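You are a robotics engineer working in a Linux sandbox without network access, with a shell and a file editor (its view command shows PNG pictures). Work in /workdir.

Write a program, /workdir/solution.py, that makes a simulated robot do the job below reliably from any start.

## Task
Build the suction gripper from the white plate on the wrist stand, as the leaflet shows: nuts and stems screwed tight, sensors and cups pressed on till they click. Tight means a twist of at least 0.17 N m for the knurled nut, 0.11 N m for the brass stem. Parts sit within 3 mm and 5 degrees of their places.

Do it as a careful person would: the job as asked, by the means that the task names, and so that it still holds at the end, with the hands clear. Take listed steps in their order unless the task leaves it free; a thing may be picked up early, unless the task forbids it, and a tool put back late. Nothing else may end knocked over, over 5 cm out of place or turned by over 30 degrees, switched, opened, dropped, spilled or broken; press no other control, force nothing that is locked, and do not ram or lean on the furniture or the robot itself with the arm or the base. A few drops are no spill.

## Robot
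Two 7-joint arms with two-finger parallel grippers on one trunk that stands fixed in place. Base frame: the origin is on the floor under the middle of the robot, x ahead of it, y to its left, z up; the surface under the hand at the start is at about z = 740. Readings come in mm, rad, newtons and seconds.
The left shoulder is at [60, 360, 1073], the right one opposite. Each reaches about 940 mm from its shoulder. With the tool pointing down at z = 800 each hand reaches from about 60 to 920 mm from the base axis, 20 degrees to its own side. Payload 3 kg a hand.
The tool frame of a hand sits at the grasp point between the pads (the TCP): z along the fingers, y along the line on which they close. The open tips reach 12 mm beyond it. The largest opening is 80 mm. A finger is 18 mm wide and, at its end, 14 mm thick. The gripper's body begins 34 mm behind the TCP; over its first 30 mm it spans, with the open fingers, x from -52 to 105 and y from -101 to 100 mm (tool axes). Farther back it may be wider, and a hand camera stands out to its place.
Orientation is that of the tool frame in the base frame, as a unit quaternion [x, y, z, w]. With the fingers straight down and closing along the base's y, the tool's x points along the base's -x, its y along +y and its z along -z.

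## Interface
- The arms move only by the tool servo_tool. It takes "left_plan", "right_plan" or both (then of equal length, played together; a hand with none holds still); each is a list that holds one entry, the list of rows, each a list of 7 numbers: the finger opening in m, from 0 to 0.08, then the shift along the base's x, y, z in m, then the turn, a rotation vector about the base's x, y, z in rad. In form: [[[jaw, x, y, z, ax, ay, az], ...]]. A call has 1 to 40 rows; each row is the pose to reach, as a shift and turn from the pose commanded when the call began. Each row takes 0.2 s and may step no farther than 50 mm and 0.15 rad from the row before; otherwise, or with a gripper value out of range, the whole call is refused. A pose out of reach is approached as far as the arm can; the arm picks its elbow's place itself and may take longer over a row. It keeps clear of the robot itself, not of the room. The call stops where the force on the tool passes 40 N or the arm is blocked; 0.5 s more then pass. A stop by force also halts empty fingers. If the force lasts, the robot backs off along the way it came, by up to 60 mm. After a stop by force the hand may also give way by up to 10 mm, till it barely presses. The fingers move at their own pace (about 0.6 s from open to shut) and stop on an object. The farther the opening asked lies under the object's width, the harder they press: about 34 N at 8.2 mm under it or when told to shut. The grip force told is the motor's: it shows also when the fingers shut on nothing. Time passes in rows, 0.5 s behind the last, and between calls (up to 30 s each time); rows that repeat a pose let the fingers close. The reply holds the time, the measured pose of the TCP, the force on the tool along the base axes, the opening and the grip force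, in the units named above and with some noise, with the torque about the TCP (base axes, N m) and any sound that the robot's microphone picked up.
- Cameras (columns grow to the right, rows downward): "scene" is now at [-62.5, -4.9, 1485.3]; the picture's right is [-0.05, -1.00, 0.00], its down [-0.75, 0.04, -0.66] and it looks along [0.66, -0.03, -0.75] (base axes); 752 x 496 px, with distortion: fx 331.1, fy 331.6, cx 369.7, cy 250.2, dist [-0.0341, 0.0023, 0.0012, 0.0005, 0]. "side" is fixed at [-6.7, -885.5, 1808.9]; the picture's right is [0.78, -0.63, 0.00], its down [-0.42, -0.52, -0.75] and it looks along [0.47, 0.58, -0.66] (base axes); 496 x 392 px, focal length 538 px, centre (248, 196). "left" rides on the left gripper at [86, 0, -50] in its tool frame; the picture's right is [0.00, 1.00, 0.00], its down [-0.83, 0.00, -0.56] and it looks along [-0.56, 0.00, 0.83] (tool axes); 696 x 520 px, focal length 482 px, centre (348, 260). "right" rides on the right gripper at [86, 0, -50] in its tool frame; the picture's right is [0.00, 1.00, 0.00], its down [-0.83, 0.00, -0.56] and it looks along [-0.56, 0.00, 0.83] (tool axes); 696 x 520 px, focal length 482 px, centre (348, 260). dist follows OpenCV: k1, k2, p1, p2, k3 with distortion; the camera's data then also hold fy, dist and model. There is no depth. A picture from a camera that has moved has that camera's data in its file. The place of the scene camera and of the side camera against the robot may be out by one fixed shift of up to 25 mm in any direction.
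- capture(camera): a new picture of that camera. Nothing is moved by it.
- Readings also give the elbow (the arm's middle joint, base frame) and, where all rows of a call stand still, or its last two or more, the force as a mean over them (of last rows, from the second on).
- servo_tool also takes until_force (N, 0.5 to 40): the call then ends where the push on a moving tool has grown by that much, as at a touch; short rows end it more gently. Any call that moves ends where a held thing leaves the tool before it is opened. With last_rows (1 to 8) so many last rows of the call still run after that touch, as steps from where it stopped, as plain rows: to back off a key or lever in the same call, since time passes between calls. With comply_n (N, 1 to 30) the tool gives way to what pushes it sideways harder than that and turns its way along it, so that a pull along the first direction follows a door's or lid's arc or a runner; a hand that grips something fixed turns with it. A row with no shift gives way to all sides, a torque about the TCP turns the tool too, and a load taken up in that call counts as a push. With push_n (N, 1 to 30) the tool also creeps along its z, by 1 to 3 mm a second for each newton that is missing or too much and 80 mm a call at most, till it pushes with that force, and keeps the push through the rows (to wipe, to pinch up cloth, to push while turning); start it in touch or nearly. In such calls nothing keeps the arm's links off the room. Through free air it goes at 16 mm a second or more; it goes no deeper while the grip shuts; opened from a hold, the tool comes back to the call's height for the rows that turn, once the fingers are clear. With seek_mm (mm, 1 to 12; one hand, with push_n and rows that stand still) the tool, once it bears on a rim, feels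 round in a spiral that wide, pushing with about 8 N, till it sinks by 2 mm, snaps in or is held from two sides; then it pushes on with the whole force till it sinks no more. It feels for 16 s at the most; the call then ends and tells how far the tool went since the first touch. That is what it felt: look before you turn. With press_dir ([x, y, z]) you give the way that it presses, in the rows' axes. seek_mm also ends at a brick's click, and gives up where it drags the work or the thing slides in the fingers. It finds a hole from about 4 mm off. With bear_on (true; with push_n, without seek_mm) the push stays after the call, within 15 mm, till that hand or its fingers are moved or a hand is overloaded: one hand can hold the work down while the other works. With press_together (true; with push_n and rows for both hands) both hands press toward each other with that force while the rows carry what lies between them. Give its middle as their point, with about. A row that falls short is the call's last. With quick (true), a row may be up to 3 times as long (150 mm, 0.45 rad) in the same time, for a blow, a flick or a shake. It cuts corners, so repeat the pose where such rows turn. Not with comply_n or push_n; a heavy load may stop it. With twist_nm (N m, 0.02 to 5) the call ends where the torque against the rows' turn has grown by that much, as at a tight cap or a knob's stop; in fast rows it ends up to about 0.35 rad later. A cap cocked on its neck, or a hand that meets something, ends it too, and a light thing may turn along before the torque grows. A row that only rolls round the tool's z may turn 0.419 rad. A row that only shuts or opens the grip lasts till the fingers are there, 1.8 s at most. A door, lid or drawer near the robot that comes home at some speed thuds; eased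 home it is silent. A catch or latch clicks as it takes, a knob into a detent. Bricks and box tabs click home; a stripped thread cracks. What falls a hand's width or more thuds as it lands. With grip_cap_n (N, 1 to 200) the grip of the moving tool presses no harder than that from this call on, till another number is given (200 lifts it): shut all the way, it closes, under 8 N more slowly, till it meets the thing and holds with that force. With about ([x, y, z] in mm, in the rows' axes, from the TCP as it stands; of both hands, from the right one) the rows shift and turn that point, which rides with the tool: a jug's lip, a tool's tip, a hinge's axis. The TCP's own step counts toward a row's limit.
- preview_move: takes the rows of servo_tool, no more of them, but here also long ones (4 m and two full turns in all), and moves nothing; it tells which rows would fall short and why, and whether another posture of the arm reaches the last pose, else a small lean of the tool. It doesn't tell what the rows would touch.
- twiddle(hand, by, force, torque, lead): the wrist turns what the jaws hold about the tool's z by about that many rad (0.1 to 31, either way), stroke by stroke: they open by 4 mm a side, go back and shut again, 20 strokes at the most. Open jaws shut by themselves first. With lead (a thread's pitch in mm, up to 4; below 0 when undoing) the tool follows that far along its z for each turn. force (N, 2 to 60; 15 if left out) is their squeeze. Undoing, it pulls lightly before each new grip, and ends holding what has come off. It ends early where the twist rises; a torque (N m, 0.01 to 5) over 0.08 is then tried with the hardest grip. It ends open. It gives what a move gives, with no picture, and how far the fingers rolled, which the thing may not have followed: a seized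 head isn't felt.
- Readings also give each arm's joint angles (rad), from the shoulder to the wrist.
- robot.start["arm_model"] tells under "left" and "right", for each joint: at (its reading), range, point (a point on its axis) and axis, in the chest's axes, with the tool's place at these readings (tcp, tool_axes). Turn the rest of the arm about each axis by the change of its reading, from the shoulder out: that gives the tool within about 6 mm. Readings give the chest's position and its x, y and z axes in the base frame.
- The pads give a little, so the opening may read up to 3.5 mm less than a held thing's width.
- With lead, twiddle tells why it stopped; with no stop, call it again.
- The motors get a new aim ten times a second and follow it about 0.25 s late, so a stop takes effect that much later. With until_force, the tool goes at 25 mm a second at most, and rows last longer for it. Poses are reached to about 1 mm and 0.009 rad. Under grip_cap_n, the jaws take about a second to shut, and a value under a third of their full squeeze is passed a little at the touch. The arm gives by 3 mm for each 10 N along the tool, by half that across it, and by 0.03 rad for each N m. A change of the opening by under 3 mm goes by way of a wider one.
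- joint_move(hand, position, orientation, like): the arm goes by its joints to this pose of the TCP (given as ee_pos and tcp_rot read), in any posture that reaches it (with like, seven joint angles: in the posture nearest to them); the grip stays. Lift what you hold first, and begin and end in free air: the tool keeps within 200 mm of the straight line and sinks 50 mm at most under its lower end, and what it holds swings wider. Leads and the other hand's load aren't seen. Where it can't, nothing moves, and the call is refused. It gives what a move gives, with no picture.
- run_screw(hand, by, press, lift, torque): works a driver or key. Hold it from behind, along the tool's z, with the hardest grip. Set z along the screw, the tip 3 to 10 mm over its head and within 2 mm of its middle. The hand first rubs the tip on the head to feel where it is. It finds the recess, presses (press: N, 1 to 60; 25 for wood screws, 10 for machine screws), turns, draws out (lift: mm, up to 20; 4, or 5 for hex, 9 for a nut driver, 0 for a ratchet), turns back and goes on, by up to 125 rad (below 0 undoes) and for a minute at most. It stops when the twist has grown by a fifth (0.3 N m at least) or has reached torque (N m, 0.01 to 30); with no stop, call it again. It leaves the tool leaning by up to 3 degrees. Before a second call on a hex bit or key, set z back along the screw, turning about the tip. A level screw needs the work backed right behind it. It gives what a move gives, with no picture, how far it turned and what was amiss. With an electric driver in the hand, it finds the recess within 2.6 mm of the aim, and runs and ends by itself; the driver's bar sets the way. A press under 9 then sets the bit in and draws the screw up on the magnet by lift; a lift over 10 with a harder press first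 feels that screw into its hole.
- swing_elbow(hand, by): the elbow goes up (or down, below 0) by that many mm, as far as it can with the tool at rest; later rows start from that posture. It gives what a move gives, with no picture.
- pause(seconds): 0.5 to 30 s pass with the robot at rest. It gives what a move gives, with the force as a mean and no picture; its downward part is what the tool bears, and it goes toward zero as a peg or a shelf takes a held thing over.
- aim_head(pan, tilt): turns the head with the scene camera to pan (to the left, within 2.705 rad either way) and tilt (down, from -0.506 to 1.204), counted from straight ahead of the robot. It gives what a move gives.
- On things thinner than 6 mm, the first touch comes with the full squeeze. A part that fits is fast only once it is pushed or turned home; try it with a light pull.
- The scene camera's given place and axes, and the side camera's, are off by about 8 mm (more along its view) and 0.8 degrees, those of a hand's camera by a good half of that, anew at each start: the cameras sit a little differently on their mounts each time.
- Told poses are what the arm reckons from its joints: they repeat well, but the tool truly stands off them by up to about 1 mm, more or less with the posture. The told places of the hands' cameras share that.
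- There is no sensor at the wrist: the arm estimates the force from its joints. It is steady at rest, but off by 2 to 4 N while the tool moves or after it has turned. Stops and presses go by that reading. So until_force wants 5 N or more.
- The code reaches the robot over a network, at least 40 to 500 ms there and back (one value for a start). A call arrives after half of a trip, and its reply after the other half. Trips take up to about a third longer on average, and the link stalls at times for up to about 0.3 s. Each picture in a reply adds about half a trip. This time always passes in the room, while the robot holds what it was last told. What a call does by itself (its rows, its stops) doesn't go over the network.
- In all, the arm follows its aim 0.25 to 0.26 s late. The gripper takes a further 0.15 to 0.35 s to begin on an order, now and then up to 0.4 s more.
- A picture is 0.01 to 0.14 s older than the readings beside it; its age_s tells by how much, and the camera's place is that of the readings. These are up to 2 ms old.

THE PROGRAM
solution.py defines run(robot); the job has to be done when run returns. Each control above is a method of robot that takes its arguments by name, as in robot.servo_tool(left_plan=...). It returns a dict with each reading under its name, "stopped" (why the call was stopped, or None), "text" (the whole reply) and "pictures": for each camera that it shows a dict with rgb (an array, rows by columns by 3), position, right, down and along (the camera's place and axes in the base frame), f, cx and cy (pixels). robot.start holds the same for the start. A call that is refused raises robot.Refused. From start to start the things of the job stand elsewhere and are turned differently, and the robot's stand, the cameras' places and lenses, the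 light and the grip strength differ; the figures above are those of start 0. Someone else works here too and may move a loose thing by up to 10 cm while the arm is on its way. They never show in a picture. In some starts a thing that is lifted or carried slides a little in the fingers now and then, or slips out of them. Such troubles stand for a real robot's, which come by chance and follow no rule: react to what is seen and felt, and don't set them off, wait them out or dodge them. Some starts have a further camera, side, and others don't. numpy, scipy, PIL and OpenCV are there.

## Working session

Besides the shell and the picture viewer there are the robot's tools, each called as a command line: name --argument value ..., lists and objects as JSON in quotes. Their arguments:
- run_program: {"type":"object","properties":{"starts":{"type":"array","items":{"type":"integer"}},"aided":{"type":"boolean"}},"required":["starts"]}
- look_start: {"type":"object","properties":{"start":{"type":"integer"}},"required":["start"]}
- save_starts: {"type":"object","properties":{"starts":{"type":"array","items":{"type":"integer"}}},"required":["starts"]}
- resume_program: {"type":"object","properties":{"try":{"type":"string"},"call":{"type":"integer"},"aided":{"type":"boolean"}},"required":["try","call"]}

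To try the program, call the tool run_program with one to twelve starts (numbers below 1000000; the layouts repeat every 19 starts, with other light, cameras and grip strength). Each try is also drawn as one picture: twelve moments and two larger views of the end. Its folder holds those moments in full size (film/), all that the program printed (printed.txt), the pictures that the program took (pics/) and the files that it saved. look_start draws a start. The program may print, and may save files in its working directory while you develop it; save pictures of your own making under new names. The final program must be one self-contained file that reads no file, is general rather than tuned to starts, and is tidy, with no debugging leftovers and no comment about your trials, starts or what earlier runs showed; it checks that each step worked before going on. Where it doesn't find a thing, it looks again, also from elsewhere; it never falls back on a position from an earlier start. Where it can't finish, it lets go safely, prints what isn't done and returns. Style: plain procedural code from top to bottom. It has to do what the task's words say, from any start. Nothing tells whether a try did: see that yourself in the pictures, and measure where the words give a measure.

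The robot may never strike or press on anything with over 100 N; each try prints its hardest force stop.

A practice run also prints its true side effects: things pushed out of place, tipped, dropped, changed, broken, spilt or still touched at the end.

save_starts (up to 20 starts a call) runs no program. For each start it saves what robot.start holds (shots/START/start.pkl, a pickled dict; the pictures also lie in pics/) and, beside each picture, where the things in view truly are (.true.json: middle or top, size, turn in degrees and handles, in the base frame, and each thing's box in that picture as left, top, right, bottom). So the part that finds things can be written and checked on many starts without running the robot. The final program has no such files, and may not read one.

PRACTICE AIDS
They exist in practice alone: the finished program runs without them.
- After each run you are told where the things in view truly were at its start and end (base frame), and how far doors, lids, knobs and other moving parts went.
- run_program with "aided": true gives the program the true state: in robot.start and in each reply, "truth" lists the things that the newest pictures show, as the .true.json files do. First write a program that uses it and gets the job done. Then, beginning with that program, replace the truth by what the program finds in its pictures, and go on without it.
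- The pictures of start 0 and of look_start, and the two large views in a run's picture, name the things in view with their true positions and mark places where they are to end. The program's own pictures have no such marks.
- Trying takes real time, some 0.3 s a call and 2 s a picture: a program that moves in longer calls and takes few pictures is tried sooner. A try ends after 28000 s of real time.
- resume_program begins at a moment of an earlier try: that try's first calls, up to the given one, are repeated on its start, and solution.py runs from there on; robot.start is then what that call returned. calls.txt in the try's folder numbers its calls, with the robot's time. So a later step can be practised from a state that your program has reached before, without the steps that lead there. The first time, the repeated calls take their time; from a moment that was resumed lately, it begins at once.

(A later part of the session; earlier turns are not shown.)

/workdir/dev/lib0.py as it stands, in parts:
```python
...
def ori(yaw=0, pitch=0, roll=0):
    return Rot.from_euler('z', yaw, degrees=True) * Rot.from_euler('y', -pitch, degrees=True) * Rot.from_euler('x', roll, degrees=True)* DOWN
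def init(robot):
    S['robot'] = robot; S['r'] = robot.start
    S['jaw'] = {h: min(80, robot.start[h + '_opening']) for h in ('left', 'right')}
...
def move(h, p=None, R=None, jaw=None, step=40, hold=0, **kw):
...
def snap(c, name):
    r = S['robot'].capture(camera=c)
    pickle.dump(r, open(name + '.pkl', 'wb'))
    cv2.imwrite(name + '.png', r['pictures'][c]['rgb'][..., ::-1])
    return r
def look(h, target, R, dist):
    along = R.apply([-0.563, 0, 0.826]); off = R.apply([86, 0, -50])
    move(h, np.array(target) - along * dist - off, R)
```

View /tmp/a.png

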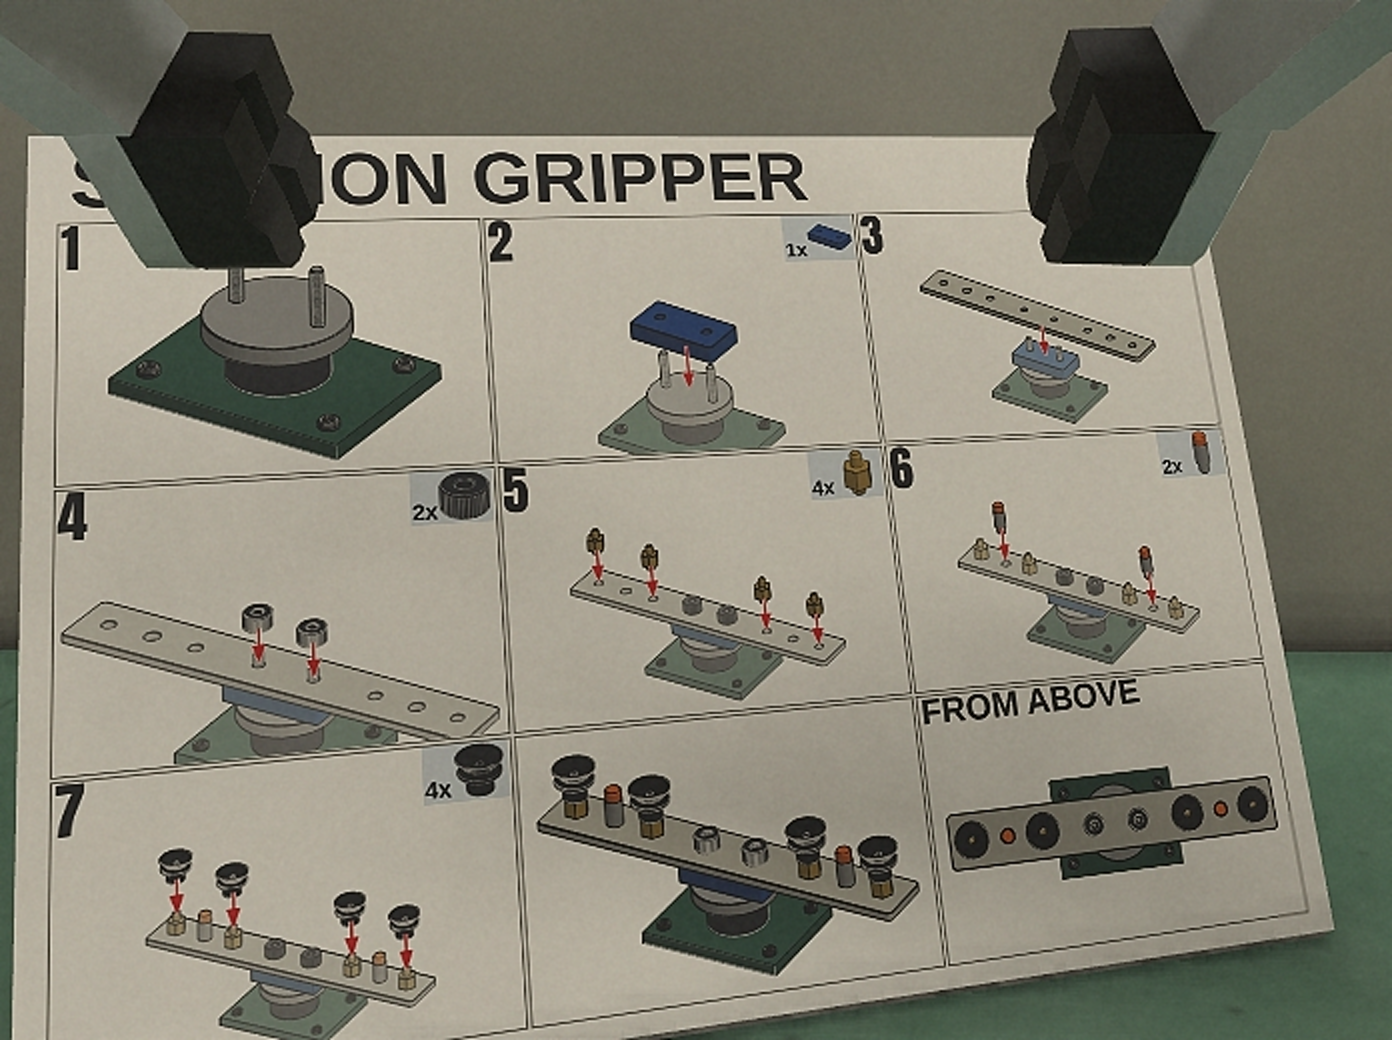

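View /tmp/b.png

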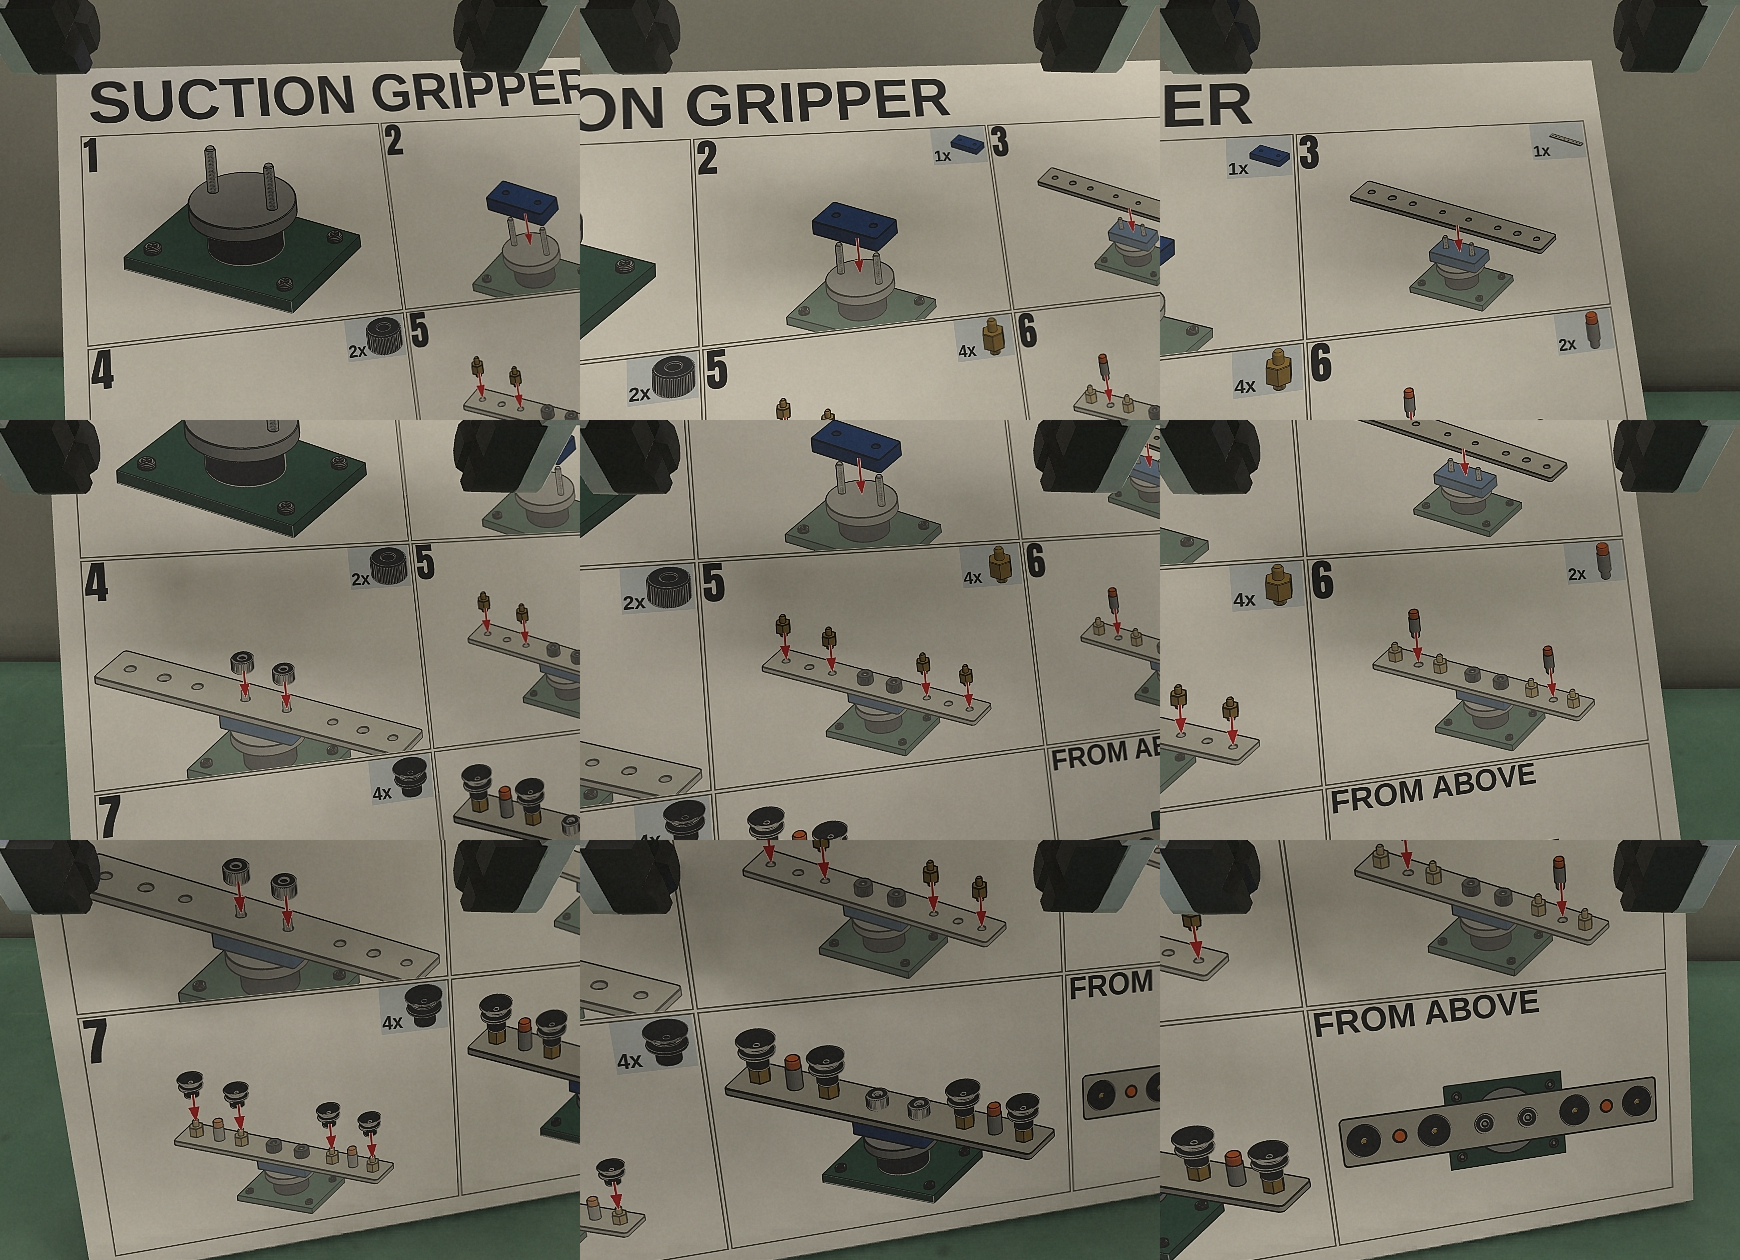

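View /tmp/c.png

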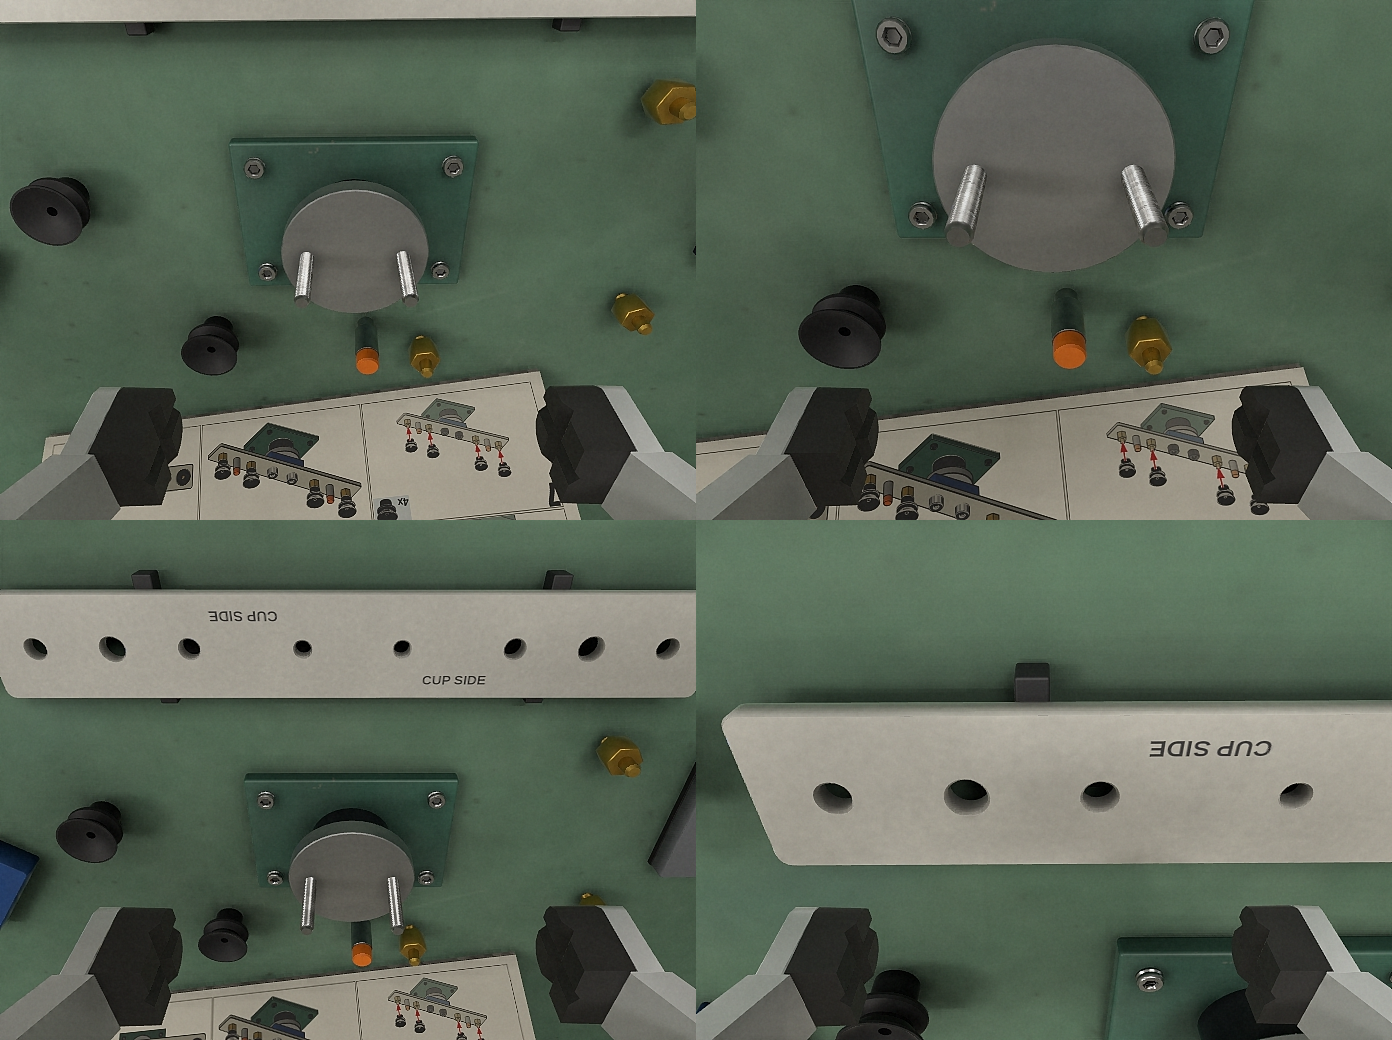

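```bash
cd /workdir; cat dev/lib0.py > solution.py; cat >> solution.py <<'EOF'
def run(robot):
    init(robot)
    move('left', [450, 400, 1050])
    for i,(yaw,pitch,d) in enumerate([(0,0,260),(0,-25,250),(60,0,260),(100,-20,230),(-60,0,260),(-100,-20,230),(0,15,200)]):
        look('right', [590, -100, 760], ori(yaw,pitch), d); snap('right', f'cal{i}')
    look('right', [660, -100, 800], ori(0,30), 170); snap('right', 'stand')
    look('right', [644, -272, 755], ori(0,0), 200)
    look('right', [644, -272, 755], ori(0,30), 150); snap('right', 'cup')
    look('right', [644, -272, 755], ori(0,0), 150); snap('right', 'cup2')
    look('right', [708, -378, 755], ori(0,0), 150); snap('right', 'spacer')
    move('right', [500, -400, 1000], ori())
    for n,p in [('nut',[554,322,747]),('sensor',[734,355,762]),('stem',[731,90,757]),('holder',[640,205,757])]:
        look('left', p, ori(0,0), 200); snap('left', n+'1')
        look('left', p, ori(0,0), 150); snap('left', n+'2')
        look('left', p, ori(0,30), 150); snap('left', n)
        look('left', p, ori(0,0), 200)
    move('left', [560, 20, 860], ori())
    for j in [80,50,30,16,0]:
        move('left', jaw=j, hold=2); snap('left', f'jaw{j}')
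EOF
```

```text
(no output)
```

run_program --starts '[0]' --aided true

```text
start 0: the program ran to its end; ended at 75 s after 64 calls; force stops 0; side effects: none; picture: runs/005_start0/film.png
truly, at the start (base frame, mm): spacer block middle [708.0, -378.0, 749.0], turned -37.0 degrees; white tool plate middle [520.0, -100.0, 756.0], turned -90.0 degrees; knurled nut middle [554.0, 322.0, 747.0], turned 35.0 degrees; knurled nut middle [431.0, -103.0, 747.0], turned 70.0 degrees; brass stem middle [588.0, 63.0, 757.0], turned 93.0 degrees; brass stem middle [731.0, 90.0, 757.0], turned -7.0 degrees; brass stem middle [443.0, 230.0, 757.0], turned 15.0 degrees; brass stem middle [769.0, -49.0, 757.0], turned -20.0 degrees; part sensor middle [750.0, -91.0, 762.0], turned -29.0 degrees; part sensor middle [734.0, 355.0, 762.0], turned -154.0 degrees; suction cup middle [644.0, -272.0, 755.0], turned -127.0 degrees; suction cup middle [514.0, -337.0, 755.0], turned 83.0 degrees; suction cup middle [754.0, -200.0, 755.0], turned -4.0 degrees; suction cup middle [796.0, -465.0, 755.0], turned -170.0 degrees; stem holder middle [640.0, 205.0, 748.0], turned -90.0 degrees; plate rest middle [520.0, -100.0, 746.0], turned -90.0 degrees
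truly, at the end (base frame, mm): spacer block middle [708.0, -378.0, 749.0], turned -37.0 degrees; white tool plate middle [520.0, -100.0, 756.0], turned -90.0 degrees; knurled nut middle [554.0, 322.0, 747.0], turned 35.0 degrees; knurled nut middle [431.0, -103.0, 747.0], turned 70.0 degrees; brass stem middle [588.0, 63.0, 757.0], turned 93.0 degrees; brass stem middle [731.0, 90.0, 757.0], turned -7.0 degrees; brass stem middle [443.0, 230.0, 757.0], turned 15.0 degrees; brass stem middle [769.0, -49.0, 757.0], turned -20.0 degrees; part sensor middle [750.0, -91.0, 762.0], turned -29.0 degrees; part sensor middle [734.0, 355.0, 762.0], turned -154.0 degrees; suction cup middle [644.0, -272.0, 755.0], turned -127.0 degrees; suction cup middle [514.0, -337.0, 755.0], turned 83.0 degrees; suction cup middle [754.0, -200.0, 755.0], turned -4.0 degrees; suction cup middle [796.0, -465.0, 755.0], turned -170.0 degrees; plate rest middle [520.0, -100.0, 746.0], turned -90.0 degrees; stem holder middle [640.0, 205.0, 748.0], turned -90.0 degrees
 of: [4.363, -2.094]"] []
move t 59.0 left [613.2, 204.7, 872.6] [-0.34 -0.34  0.12] F [1.4, -1.7, 2.4] T [0.13, 0.19, -0.17] open 80.1 0.1 q [0.576, 0.384, -0.302, 2.135, 0.192, 0.641, 0.141] stop None ["left joints allow a turn about the tool's z of: [4.538, -2.443]"] []
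move t 60.5 left [641.6, 205.3, 831.5] [0.34 0.34 0.12] F [0.3, 0.0, 3.4] T [-0.01, 0.07, -0.14] open 80.1 0.2 q [0.56, 0.541, -0.3, 2.009, 0.253, 0.632, 0.096] stop None ["left joints allow a turn about the tool's z of: [4.538, -2.443]"] []
move t 62.4 left [604.9, 205.0, 821.1] [ -0.06 -29.91  -0.22] F [0.6, -0.4, 2.9] T [-0.06, 0.09, -0.22] open 80.1 0.0 q [0.663, 0.518, -0.29, 2.41, 0.283, -0.257, 0.148] stop None ["left joints allow a turn about the tool's z of: [5.585, -3.142]"] []
move t 64.2 left [612.9, 204.8, 872.5] [ 0.23 -0.34  0.11] F [1.5, -1.2, 2.8] T [0.11, 0.17, -0.18] open 80.1 0.1 q [0.656, 0.396, -0.38, 2.131, 0.229, 0.648, 0.122] stop None ["left joints allow a turn about the tool's z of: [4.538, -2.443]"] []
move t 65.9 left [560.8, 20.2, 859.5] [0.   0.11 0.11] F [-0.1, -0.4, 1.2] T [0.02, -0.11, -0.21] open 80.1 0.1 q [0.899, 0.489, -0.309, 2.005, 0.229, 0.681, 0.447] stop None ["left joints allow a turn about the tool's z of: [4.887, -2.094]"] []
move t 67.2 left [560.7, 20.2, 859.7] [-0.11  0.11 -0.  ] F [-0.6, -0.3, 1.8] T [0.04, -0.19, -0.2] open 80.1 0.0 q [0.897, 0.487, -0.307, 2.007, 0.232, 0.679, 0.442] stop None ["left joints allow a turn about the tool's z of: [4.887, -2.094]"] []
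move t 69.2 left [560.6, 20.2, 859.6] [-0.11  0.11 -0.  ] F [-0.4, -0.6, 1.8] T [0.08, -0.15, -0.22] open 50.0 0.1 q [0.897, 0.489, -0.307, 2.007, 0.232, 0.679, 0.442] stop None ["left joints allow a turn about the tool's z of: [4.887, -2.094]"] []
move t 71.2 left [560.6, 20.2, 859.6] [-0.11  0.11 -0.  ] F [-0.1, -0.8, 1.9] T [0.08, -0.12, -0.23] open 29.9 0.1 q [0.897, 0.489, -0.307, 2.007, 0.232, 0.679, 0.442] stop None ["left joints allow a turn about the tool's z of: [4.887, -2.094]"] []
move t 73.0 left [560.6, 20.2, 859.6] [-0.11  0.11 -0.  ] F [0.3, -1.1, 1.8] T [0.1, -0.08, -0.23] open 16.0 0.0 q [0.897, 0.489, -0.307, 2.007, 0.232, 0.679, 0.442] stop None ["left joints allow a turn about the tool's z of: [4.887, -2.094]"] []
move t 75.0 left [560.6, 20.2, 859.6] [-0.11  0.11 -0.  ] F [0.3, -1.1, 1.8] T [0.1, -0.08, -0.24] open 0.0 26.3 q [0.897, 0.489, -0.307, 2.007, 0.232, 0.679, 0.442] stop None ["left joints allow a turn about the tool's z of: [4.887, -2.094]"] []
```

```bash
cd /workdir/runs/005_start0; python3 -c "
import cv2,numpy as np
def g(a): return (255*(a/255.)**0.6).astype(np.uint8)
ims=[cv2.resize(g(cv2.imread(n+'.png'))[::-1,::-1][160:360,248:448],None,fx=2,fy=2,interpolation=cv2.INTER_CUBIC) for n in 'cup nut sensor stem cup2 nut2 sensor2 stem2'.split()]
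cv2.imwrite('/tmp/a.png',np.vstack([np.hstack(ims[:4]),np.hstack(ims[4:])]))
ims=[g(cv2.imread(n+'.png')) for n in 'stand spacer jaw50 jaw16'.split()]
cv2.imwrite('/tmp/b.png',np.vstack([np.hstack(ims[:2]),np.hstack(ims[2:])]))
"
```

```text
(no output)
```

View /tmp/a.png

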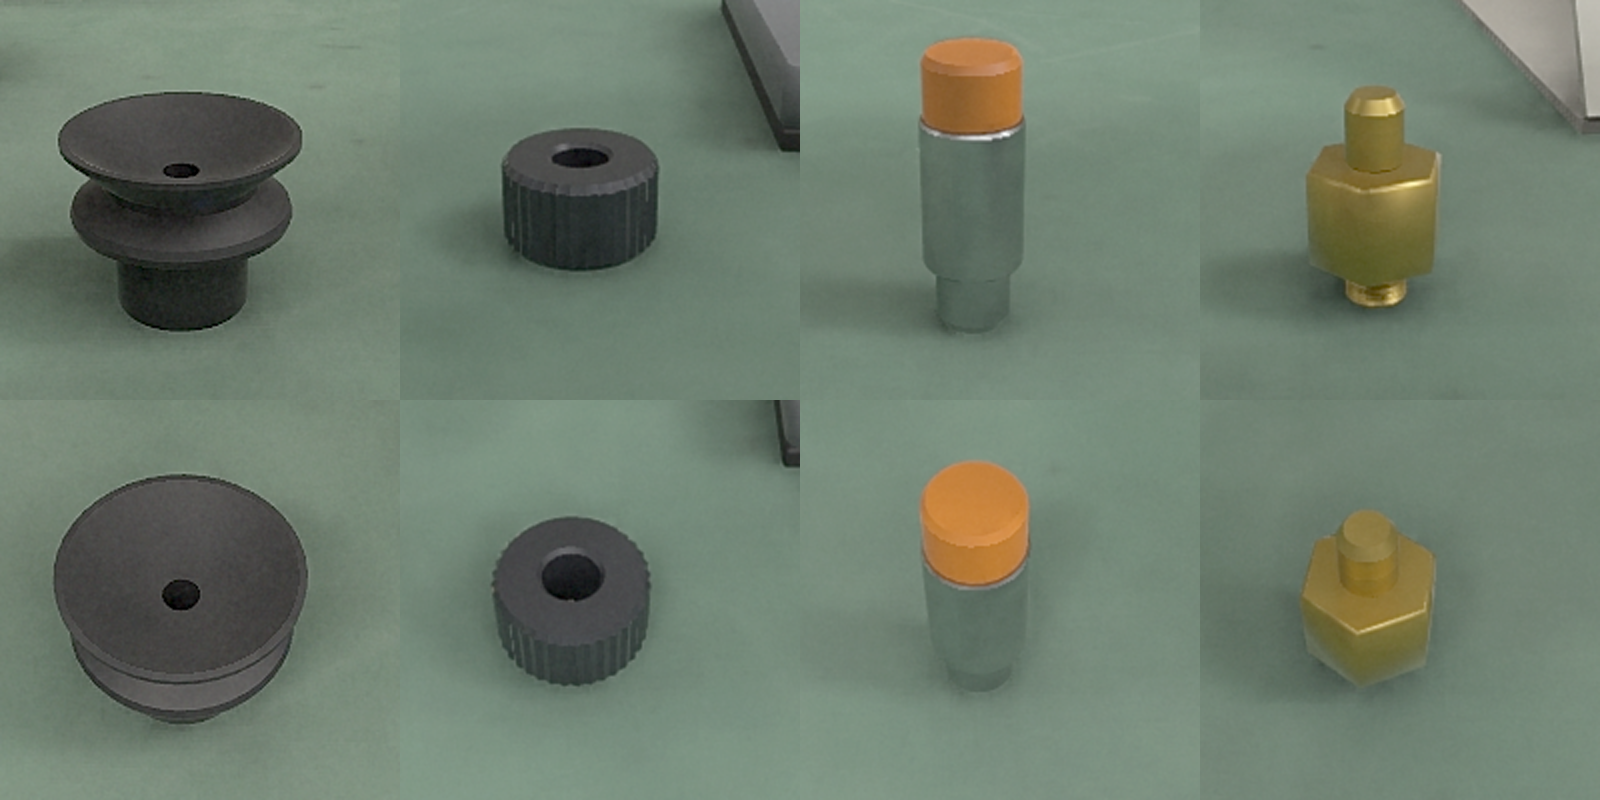

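View /tmp/b.png

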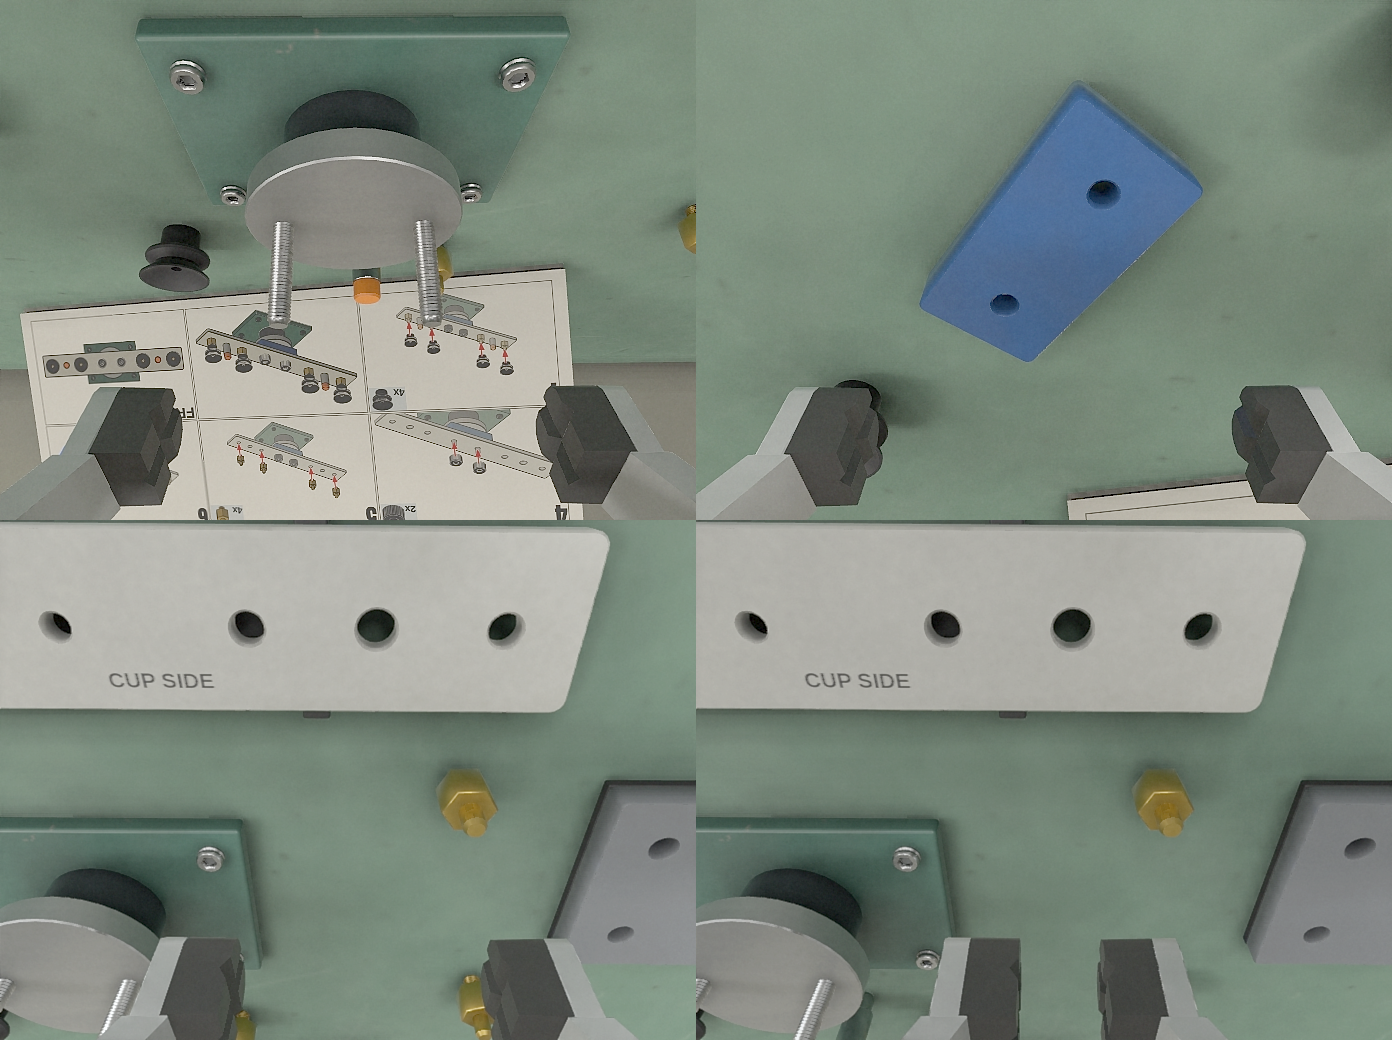

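```bash
cd /workdir; python3 -c "
import cv2,numpy as np,pickle
from scipy.spatial.transform import Rotation as Rot
ims=[cv2.resize(cv2.imread(f'runs/005_start0/cal{i}.png'),None,fx=.6,fy=.6,interpolation=cv2.INTER_AREA) for i in [0,1,2,3,4,5,6,6]]
cv2.imwrite('/tmp/a.png',np.vstack([np.hstack(ims[:4]),np.hstack(ims[4:])]))
A=[]
ims=[]
for s in range(21):
    d=pickle.load(open(f'shots/{s}/start.pkl','rb'))
    for h in ['left','right']:
        p=d['pictures'][h]; R=Rot.from_quat(d[h+'_tcp_rot']).inv()
        A.append([*R.apply(np.array(p['position'])-d[h+'_ee_pos']),*R.apply(p['along']),*R.apply(p['right'])])
        if s<12: ims.append(cv2.resize(p['rgb'],None,fx=.4,fy=.4,interpolation=cv2.INTER_AREA))
    print(s,[(d['pictures'][h]['f'],d['pictures'][h]['cx'],d['pictures'][h].get('dist')) for h in ['left','right','scene']])
print(np.mean(A,0).round(4),np.std(A,0).round(4))
cv2.imwrite('/tmp/b.png',np.vstack([np.hstack(ims[i*6:i*6+6]) for i in range(4)])[...,::-1])
"
```

```text
0 [(481.8, 348.0, None), (481.8, 348.0, None), (331.1, 369.7, array([-0.0341,  0.0023,  0.0012,  0.0005,  0.    ]))]
1 [(481.8, 348.0, None), (481.8, 348.0, None), (399.6, 369.7, array([-0.0341,  0.0023,  0.0012,  0.0005,  0.    ]))]
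2 [(481.8, 348.0, None), (481.8, 348.0, None), (395.2, 369.7, array([-0.0341,  0.0023,  0.0012,  0.0005,  0.    ]))]
3 [(481.8, 348.0, None), (481.8, 348.0, None), (387.8, 369.7, array([-0.0341,  0.0023,  0.0012,  0.0005,  0.    ]))]
4 [(481.8, 348.0, None), (481.8, 348.0, None), (354.4, 369.7, array([-0.0341,  0.0023,  0.0012,  0.0005,  0.    ]))]
5 [(481.8, 348.0, None), (481.8, 348.0, None), (377.6, 369.7, array([-0.0341,  0.0023,  0.0012,  0.0005,  0.    ]))]
6 [(481.8, 348.0, None), (481.8, 348.0, None), (361.6, 369.7, array([-0.0341,  0.0023,  0.0012,  0.0005,  0.    ]))]
7 [(481.8, 348.0, None), (481.8, 348.0, None), (341.3, 369.7, array([-0.0341,  0.0023,  0.0012,  0.0005,  0.    ]))]
8 [(481.8, 348.0, None), (481.8, 348.0, None), (408.2, 369.7, array([-0.0341,  0.0023,  0.0012,  0.0005,  0.    ]))]
9 [(481.8, 348.0, None), (481.8, 348.0, None), (407.2, 369.7, array([-0.0341,  0.0023,  0.0012,  0.0005,  0.    ]))]
10 [(481.8, 348.0, None), (481.8, 348.0, None), (377.9, 369.7, array([-0.0341,  0.0023,  0.0012,  0.0005,  0.    ]))]
11 [(481.8, 348.0, None), (481.8, 348.0, None), (319.7, 369.7, array([-0.0341,  0.0023,  0.0012,  0.0005,  0.    ]))]
12 [(481.8, 348.0, None), (481.8, 348.0, None), (408.9, 369.7, array([-0.0341,  0.0023,  0.0012,  0.0005,  0.    ]))]
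13 [(481.8, 348.0, None), (481.8, 348.0, None), (398.0, 369.7, array([-0.0341,  0.0023,  0.0012,  0.0005,  0.    ]))]
14 [(481.8, 348.0, None), (481.8, 348.0, None), (374.3, 369.7, array([-0.0341,  0.0023,  0.0012,  0.0005,  0.    ]))]
15 [(481.8, 348.0, None), (481.8, 348.0, None), (354.8, 369.7, array([-0.0341,  0.0023,  0.0012,  0.0005,  0.    ]))]
16 [(481.8, 348.0, None), (481.8, 348.0, None), (347.6, 369.7, array([-0.0341,  0.0023,  0.0012,  0.0005,  0.    ]))]
17 [(481.8, 348.0, None), (481.8, 348.0, None), (396.1, 369.7, array([-0.0341,  0.0023,  0.0012,  0.0005,  0.    ]))]
18 [(481.8, 348.0, None), (481.8, 348.0, None), (357.0, 369.7, array([-0.0341,  0.0023,  0.0012,  0.0005,  0.    ]))]
19 [(481.8, 348.0, None), (481.8, 348.0, None), (355.3, 369.7, array([-0.0341,  0.0023,  0.0012,  0.0005,  0.    ]))]
20 [(481.8, 348.0, None), (481.8, 348.0, None), (402.3, 369.7, array([-0.0341,  0.0023,  0.0012,  0.0005,  0.    ]))]
[ 8.61524e+01  1.67000e-02 -5.02038e+01 -5.62300e-01 -2.00000e-04
  8.26900e-01 -1.00000e-04  1.00000e+00  2.00000e-04] [4.206e-01 5.125e-01 3.408e-01 8.000e-04 1.000e-03 5.000e-04 1.100e-03
 0.000e+00 9.000e-04]
```

View /tmp/a.png

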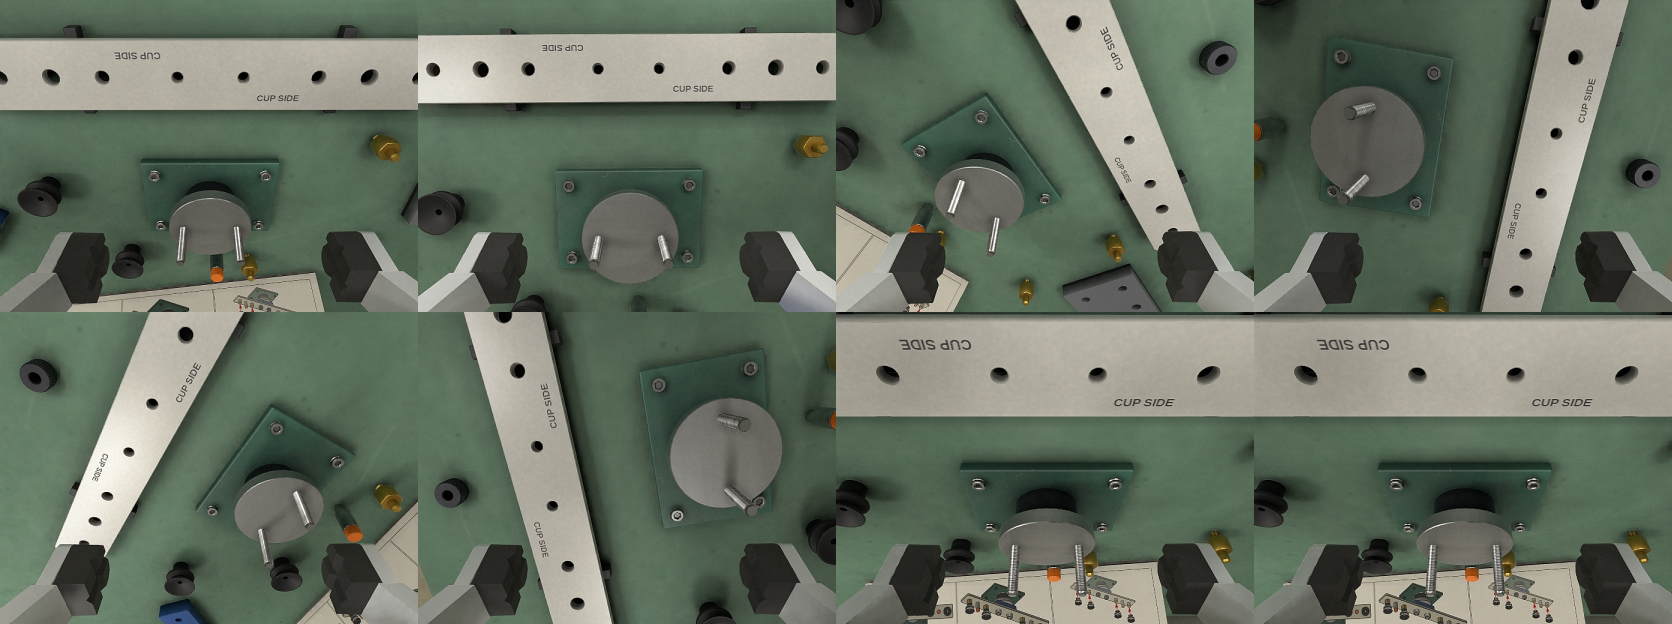

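View /tmp/b.png

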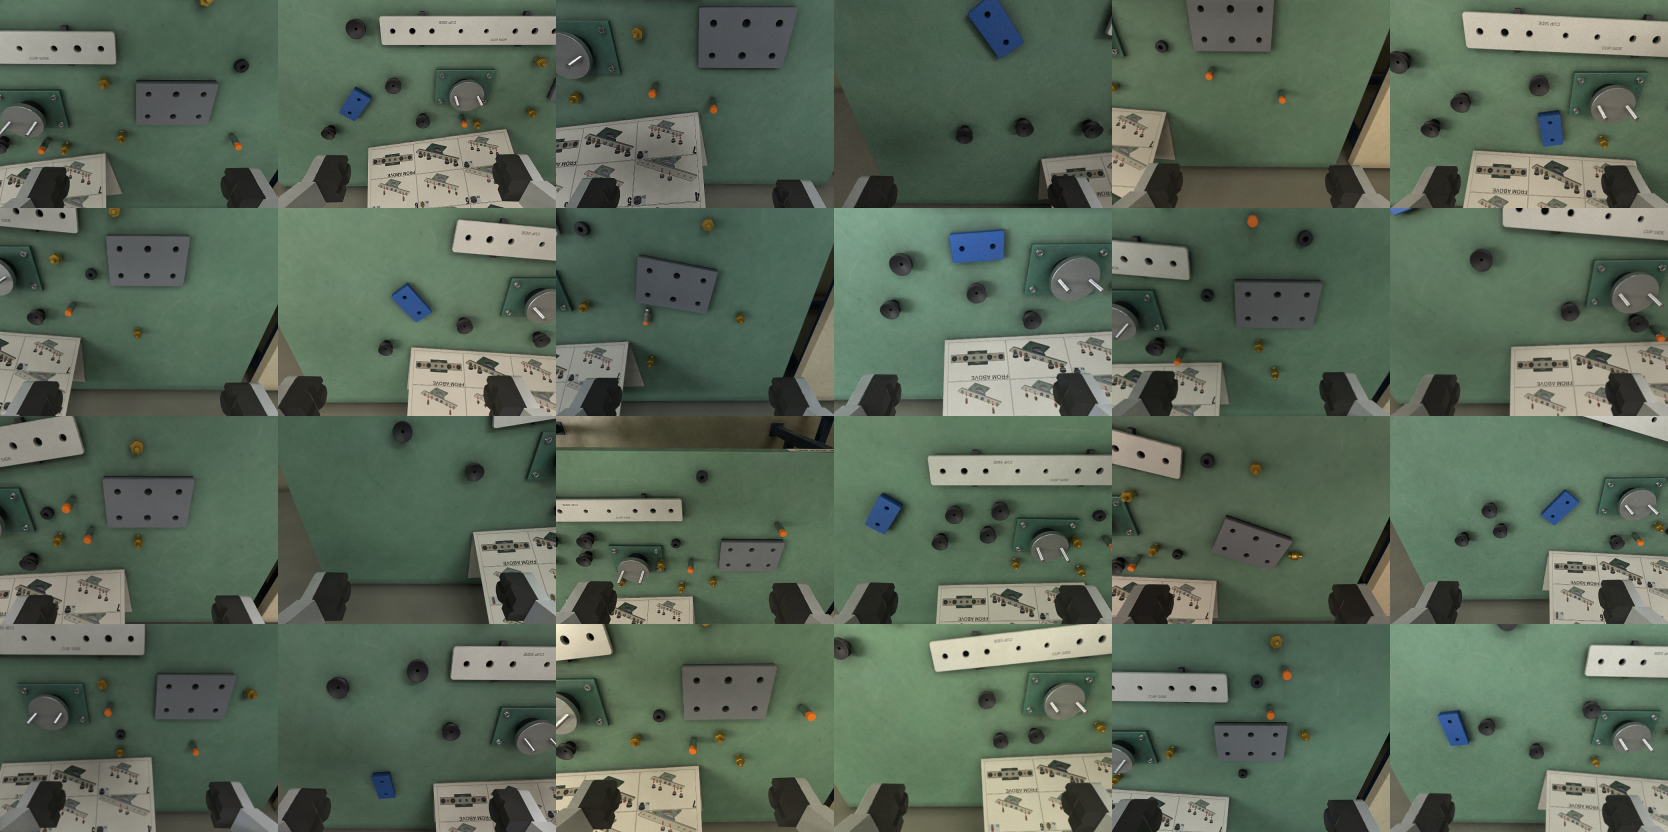

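```bash
cd /workdir; cat > dev/v0.py <<'EOF'
import numpy as np, cv2, pickle
from scipy.spatial.transform import Rotation as Rot
from scipy.optimize import least_squares
from scipy.ndimage import map_coordinates
def load(path,h):
    p=pickle.load(open(path,'rb'))['pictures'][h]
    M=np.array([p['right'],p['down'],p['along']],float)
    u,_,vt=np.linalg.svd(M)
    return dict(C=np.array(p['position'],float),M=u@vt,f=p['f'],c=np.array([p['cx']-.5,p['cy']-.5]),rgb=p['rgb'])
def corr(v,x):
    w=dict(v); w['C']=v['C']+v['M'].T@x[:3]; w['M']=Rot.from_rotvec(x[3:6]).as_matrix()@v['M']
    if len(x)>6: w['f']=v['f']*(1+x[6])
    return w
def proj(v,P):
    q=(np.asarray(P,float)-v['C'])@v['M'].T
    return q[...,:2]/q[...,2:]*v['f']+v['c']
def back(v,uv,z):
    uv=np.asarray(uv,float)
    d=np.concatenate([(uv-v['c'])/v['f'],np.ones(uv.shape[:-1]+(1,))],-1)@v['M']
    return v['C']+d*((z-v['C'][2])/d[...,2:])
def circle(c,r,n=48):
    a=np.arange(n)*2*np.pi/n
    return np.asarray(c,float)+r*np.stack([np.cos(a),np.sin(a),0*a],1)
def sample(img,uv):
    return map_coordinates(img,[uv[...,1],uv[...,0]],order=1,mode='nearest')
def fit_circle(v,img,c,r,reach=(4,2,1.5),sign=1):
    x=np.array([c[0],c[1],r],float); z=c[2]
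    for R in reach:
        p=proj(v,circle([x[0],x[1],z],x[2])); t=np.roll(p,-1,0)-np.roll(p,1,0); n=np.stack([t[:,1],-t[:,0]],1); n/=np.linalg.norm(n,axis=1)[:,None]
        if (n*(p-p.mean(0))).sum()<0:n=-n
        s=np.arange(-R,R+.01,.25)
        q=p[:,None]+n[:,None]*s[None,:,None]
        g=sample(img,q+n[:,None]*.7)-sample(img,q-n[:,None]*.7)
        g=g*sign if sign else abs(g)
        k=g.argmax(1); w=np.clip(g-0.6*g.max(1)[:,None],0,None)*(abs(s[None]-s[k][:,None])<1.3)+1e-9
        e=p+n*((w*s).sum(1)/w.sum(1))[:,None]
        E=back(v,e,z)[:,:2]
        sol=least_squares(lambda x:np.linalg.norm(E-x[:2],axis=1)-x[2],x,loss='cauchy',f_scale=.15); x=sol.x
    return np.array([x[0],x[1],z]),x[2],np.median(abs(sol.fun))
EOF
cat > dev/geo1.py <<'EOF'
from v0 import *
V=[load(f'../runs/005_start0/cal{i}.pkl','right') for i in range(7)]
obs=[]
H=np.array([-166,-126,-86,-27,27,86,126,166.])
for i,v in enumerate(V):
    g=v['rgb'].astype(np.float32); gray=g.mean(2)
    m=((g[...,0]>120)).astype(np.uint8)
    n,l,st,ce=cv2.connectedComponentsWithStats(1-m)
    for k in range(1,n):
        if 100<st[k,4]<2000:
            P=back(v,ce[k],760)
            if abs(P[0]-520)<10 and min(st[k,:2])>1 and st[k,0]+st[k,2]<694 and st[k,1]+st[k,3]<518:
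                j=np.abs(P[1]+100-H).argmin()
                c,r,e=fit_circle(v,gray,P,[5.5,6.5,5.5,4.6,4.6,5.5,6.5,5.5][j])
                print(i,j,c.round(2),round(r,2),round(e,3))
                obs.append((i,j,proj(v,c)))
def res(x,nf):
    return np.concatenate([proj(corr(V[i],x[:nf]),x[7:].reshape(-1,3)[j])-uv for i,j,uv in obs]+[x[6:7]*.01])
for nf in (6,7):
    x0=np.r_[np.zeros(7),np.array([[520,-100+h,760] for h in H]).ravel()]
    s=least_squares(res,x0,args=(nf,),x_scale='jac')
    print(s.x[:3].round(2),np.degrees(s.x[3:6]).round(2),s.x[6],s.fun.std()); print(s.x[7:].reshape(-1,3).round(2))
    if nf==6: np.save('/tmp/xr.npy',s.x[:6])
EOF
cd dev; python3 geo1.py
```

```text
0 1 [ 518.35 -219.54  760.  ] 6.59 0.062
0 6 [517.82  23.07 760.  ] 6.41 0.08
0 2 [ 518.3 -180.6  760. ] 5.55 0.071
0 3 [ 518.11 -123.39  760.  ] 4.55 0.099
0 4 [517.63 -72.73 760.  ] 4.18 0.146
0 5 [517.99 -15.46 760.  ] 5.5 0.091
1 6 [518.15  23.95 760.  ] 6.51 0.085
1 5 [518.02 -14.92 760.  ] 5.48 0.073
1 7 [518.11  62.69 760.  ] 5.55 0.045
1 1 [ 518.38 -220.37  760.  ] 6.59 0.064
1 0 [ 518.42 -259.59  760.  ] 5.67 0.044
1 2 [ 518.25 -181.17  760.  ] 5.54 0.067
1 3 [ 518.04 -123.33  760.  ] 4.54 0.106
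1 4 [518.01 -72.41 760.  ] 4.56 0.088
2 2 [ 519.18 -186.42  760.  ] 4.63 0.109
2 3 [ 519.27 -128.23  760.  ] 4.68 0.059
2 4 [519.25 -78.2  760.  ] 4.66 0.084
2 5 [519.31 -21.52 760.  ] 5.49 0.084
2 6 [519.34  16.82 760.  ] 6.43 0.079
3 2 [ 522.12 -186.86  760.  ] 5.47 0.089
3 3 [ 522.12 -129.45  760.  ] 4.66 0.083
3 4 [522.12 -79.06 760.  ] 4.64 0.06
3 5 [522.19 -21.97 760.  ] 5.58 0.068
3 6 [522.17  16.67 760.  ] 6.49 0.084
4 5 [522.04 -12.16 760.  ] 5.42 0.099
4 4 [522.1 -69.2 760. ] 4.69 0.047
4 3 [ 522.07 -119.62  760.  ] 4.72 0.049
4 2 [ 522.01 -176.91  760.  ] 5.59 0.069
4 1 [ 522.   -215.72  760.  ] 6.53 0.063
5 5 [524.88 -12.63 760.  ] 5.53 0.071
5 4 [525.01 -70.17 760.  ] 4.64 0.067
5 3 [ 525.23 -120.82  760.  ] 4.66 0.08
5 2 [ 525.44 -178.1   760.  ] 5.61 0.062
5 1 [ 525.58 -216.93  760.  ] 6.57 0.066
6 2 [ 518.23 -178.78  760.  ] 5.54 0.06
6 5 [517.83 -16.68 760.  ] 5.37 0.08
6 3 [ 518.25 -122.39  760.  ] 4.63 0.074
6 4 [518.16 -72.67 760.  ] 4.63 0.114
[-2.98  3.64 -4.15] [ 0.2  -0.3  -0.02] 2.4184603683803887e-10 0.31122662606445156
[[ 2231.11  8344.83 14260.17]
 [  521.74  -223.88   760.37]
 [  521.61  -184.46   759.79]
 [  521.42  -125.48   760.28]
 [  521.24   -73.71   760.16]
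 [  521.11   -15.06   760.1 ]
 [  521.14    24.93   759.82]
 [ 1721.56 -6100.06 10043.86]]
[-2.99  3.96 -4.98] [ 0.14 -0.3  -0.02] -0.006802701739604281 0.3020953720825177
[[  118.47 -2260.87 -2348.46]
 [  521.07  -224.96   760.65]
 [  520.97  -185.19   760.03]
 [  520.77  -125.71   760.49]
 [  520.59   -73.48   760.37]
 [  520.46   -14.33   760.34]
 [  520.47    26.     760.1 ]
 [ 2055.98 -7693.42 12369.87]]
```

```bash
cd /workdir/dev; cat > geo2.py <<'EOF'
from v0 import *
xr=np.load('/tmp/xr.npy')
V=[corr(load(f'../runs/005_start0/{n}.pkl','right'),xr) for n in ['cal0','cal1','cal2','cal3','cal4','cal5','cal6','stand']]+[corr(load(f'../runs/004_start0/{n}.pkl','right'),xr) for n in ['stand0','stand1']]
c=np.array([661.2,-99.6,0])
ims=[]
for v in [V[i] for i in (1,3,4,5,7,9)]:
    k=3
    im=cv2.resize(v['rgb'],None,fx=k,fy=k,interpolation=cv2.INTER_CUBIC)
    def dr(P):
        for p in proj(v,P): cv2.circle(im,tuple(np.round((p+.5)*k-.5).astype(int)),1,(255,0,0),-1)
    dr(circle(c+[0,0,796],40)); dr(circle(c+[0,0,784],40))
    for s in (-1,1):
        dr(circle(c+[0,26*s,836],4,12)); dr(circle(c+[0,26*s,796],4,12))
        for t in (-1,1):
            dr(circle(c+[38*t,53*s,754],5.5,12)); dr([c+[50*t,65*s,750]])
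    m=proj(v,c+[0,0,790])*k; r=int(75*v['f']/np.linalg.norm(v['C']-c-[0,0,790])*k)
    ims.append(cv2.resize(cv2.getRectSubPix(im,(2*r,2*r),tuple(m)),(600,600),interpolation=cv2.INTER_AREA))
cv2.imwrite('/tmp/a.png',np.vstack([np.hstack(ims[:3]),np.hstack(ims[3:])])[...,::-1])
EOF
python3 geo2.py
```

```text
(no output)
```

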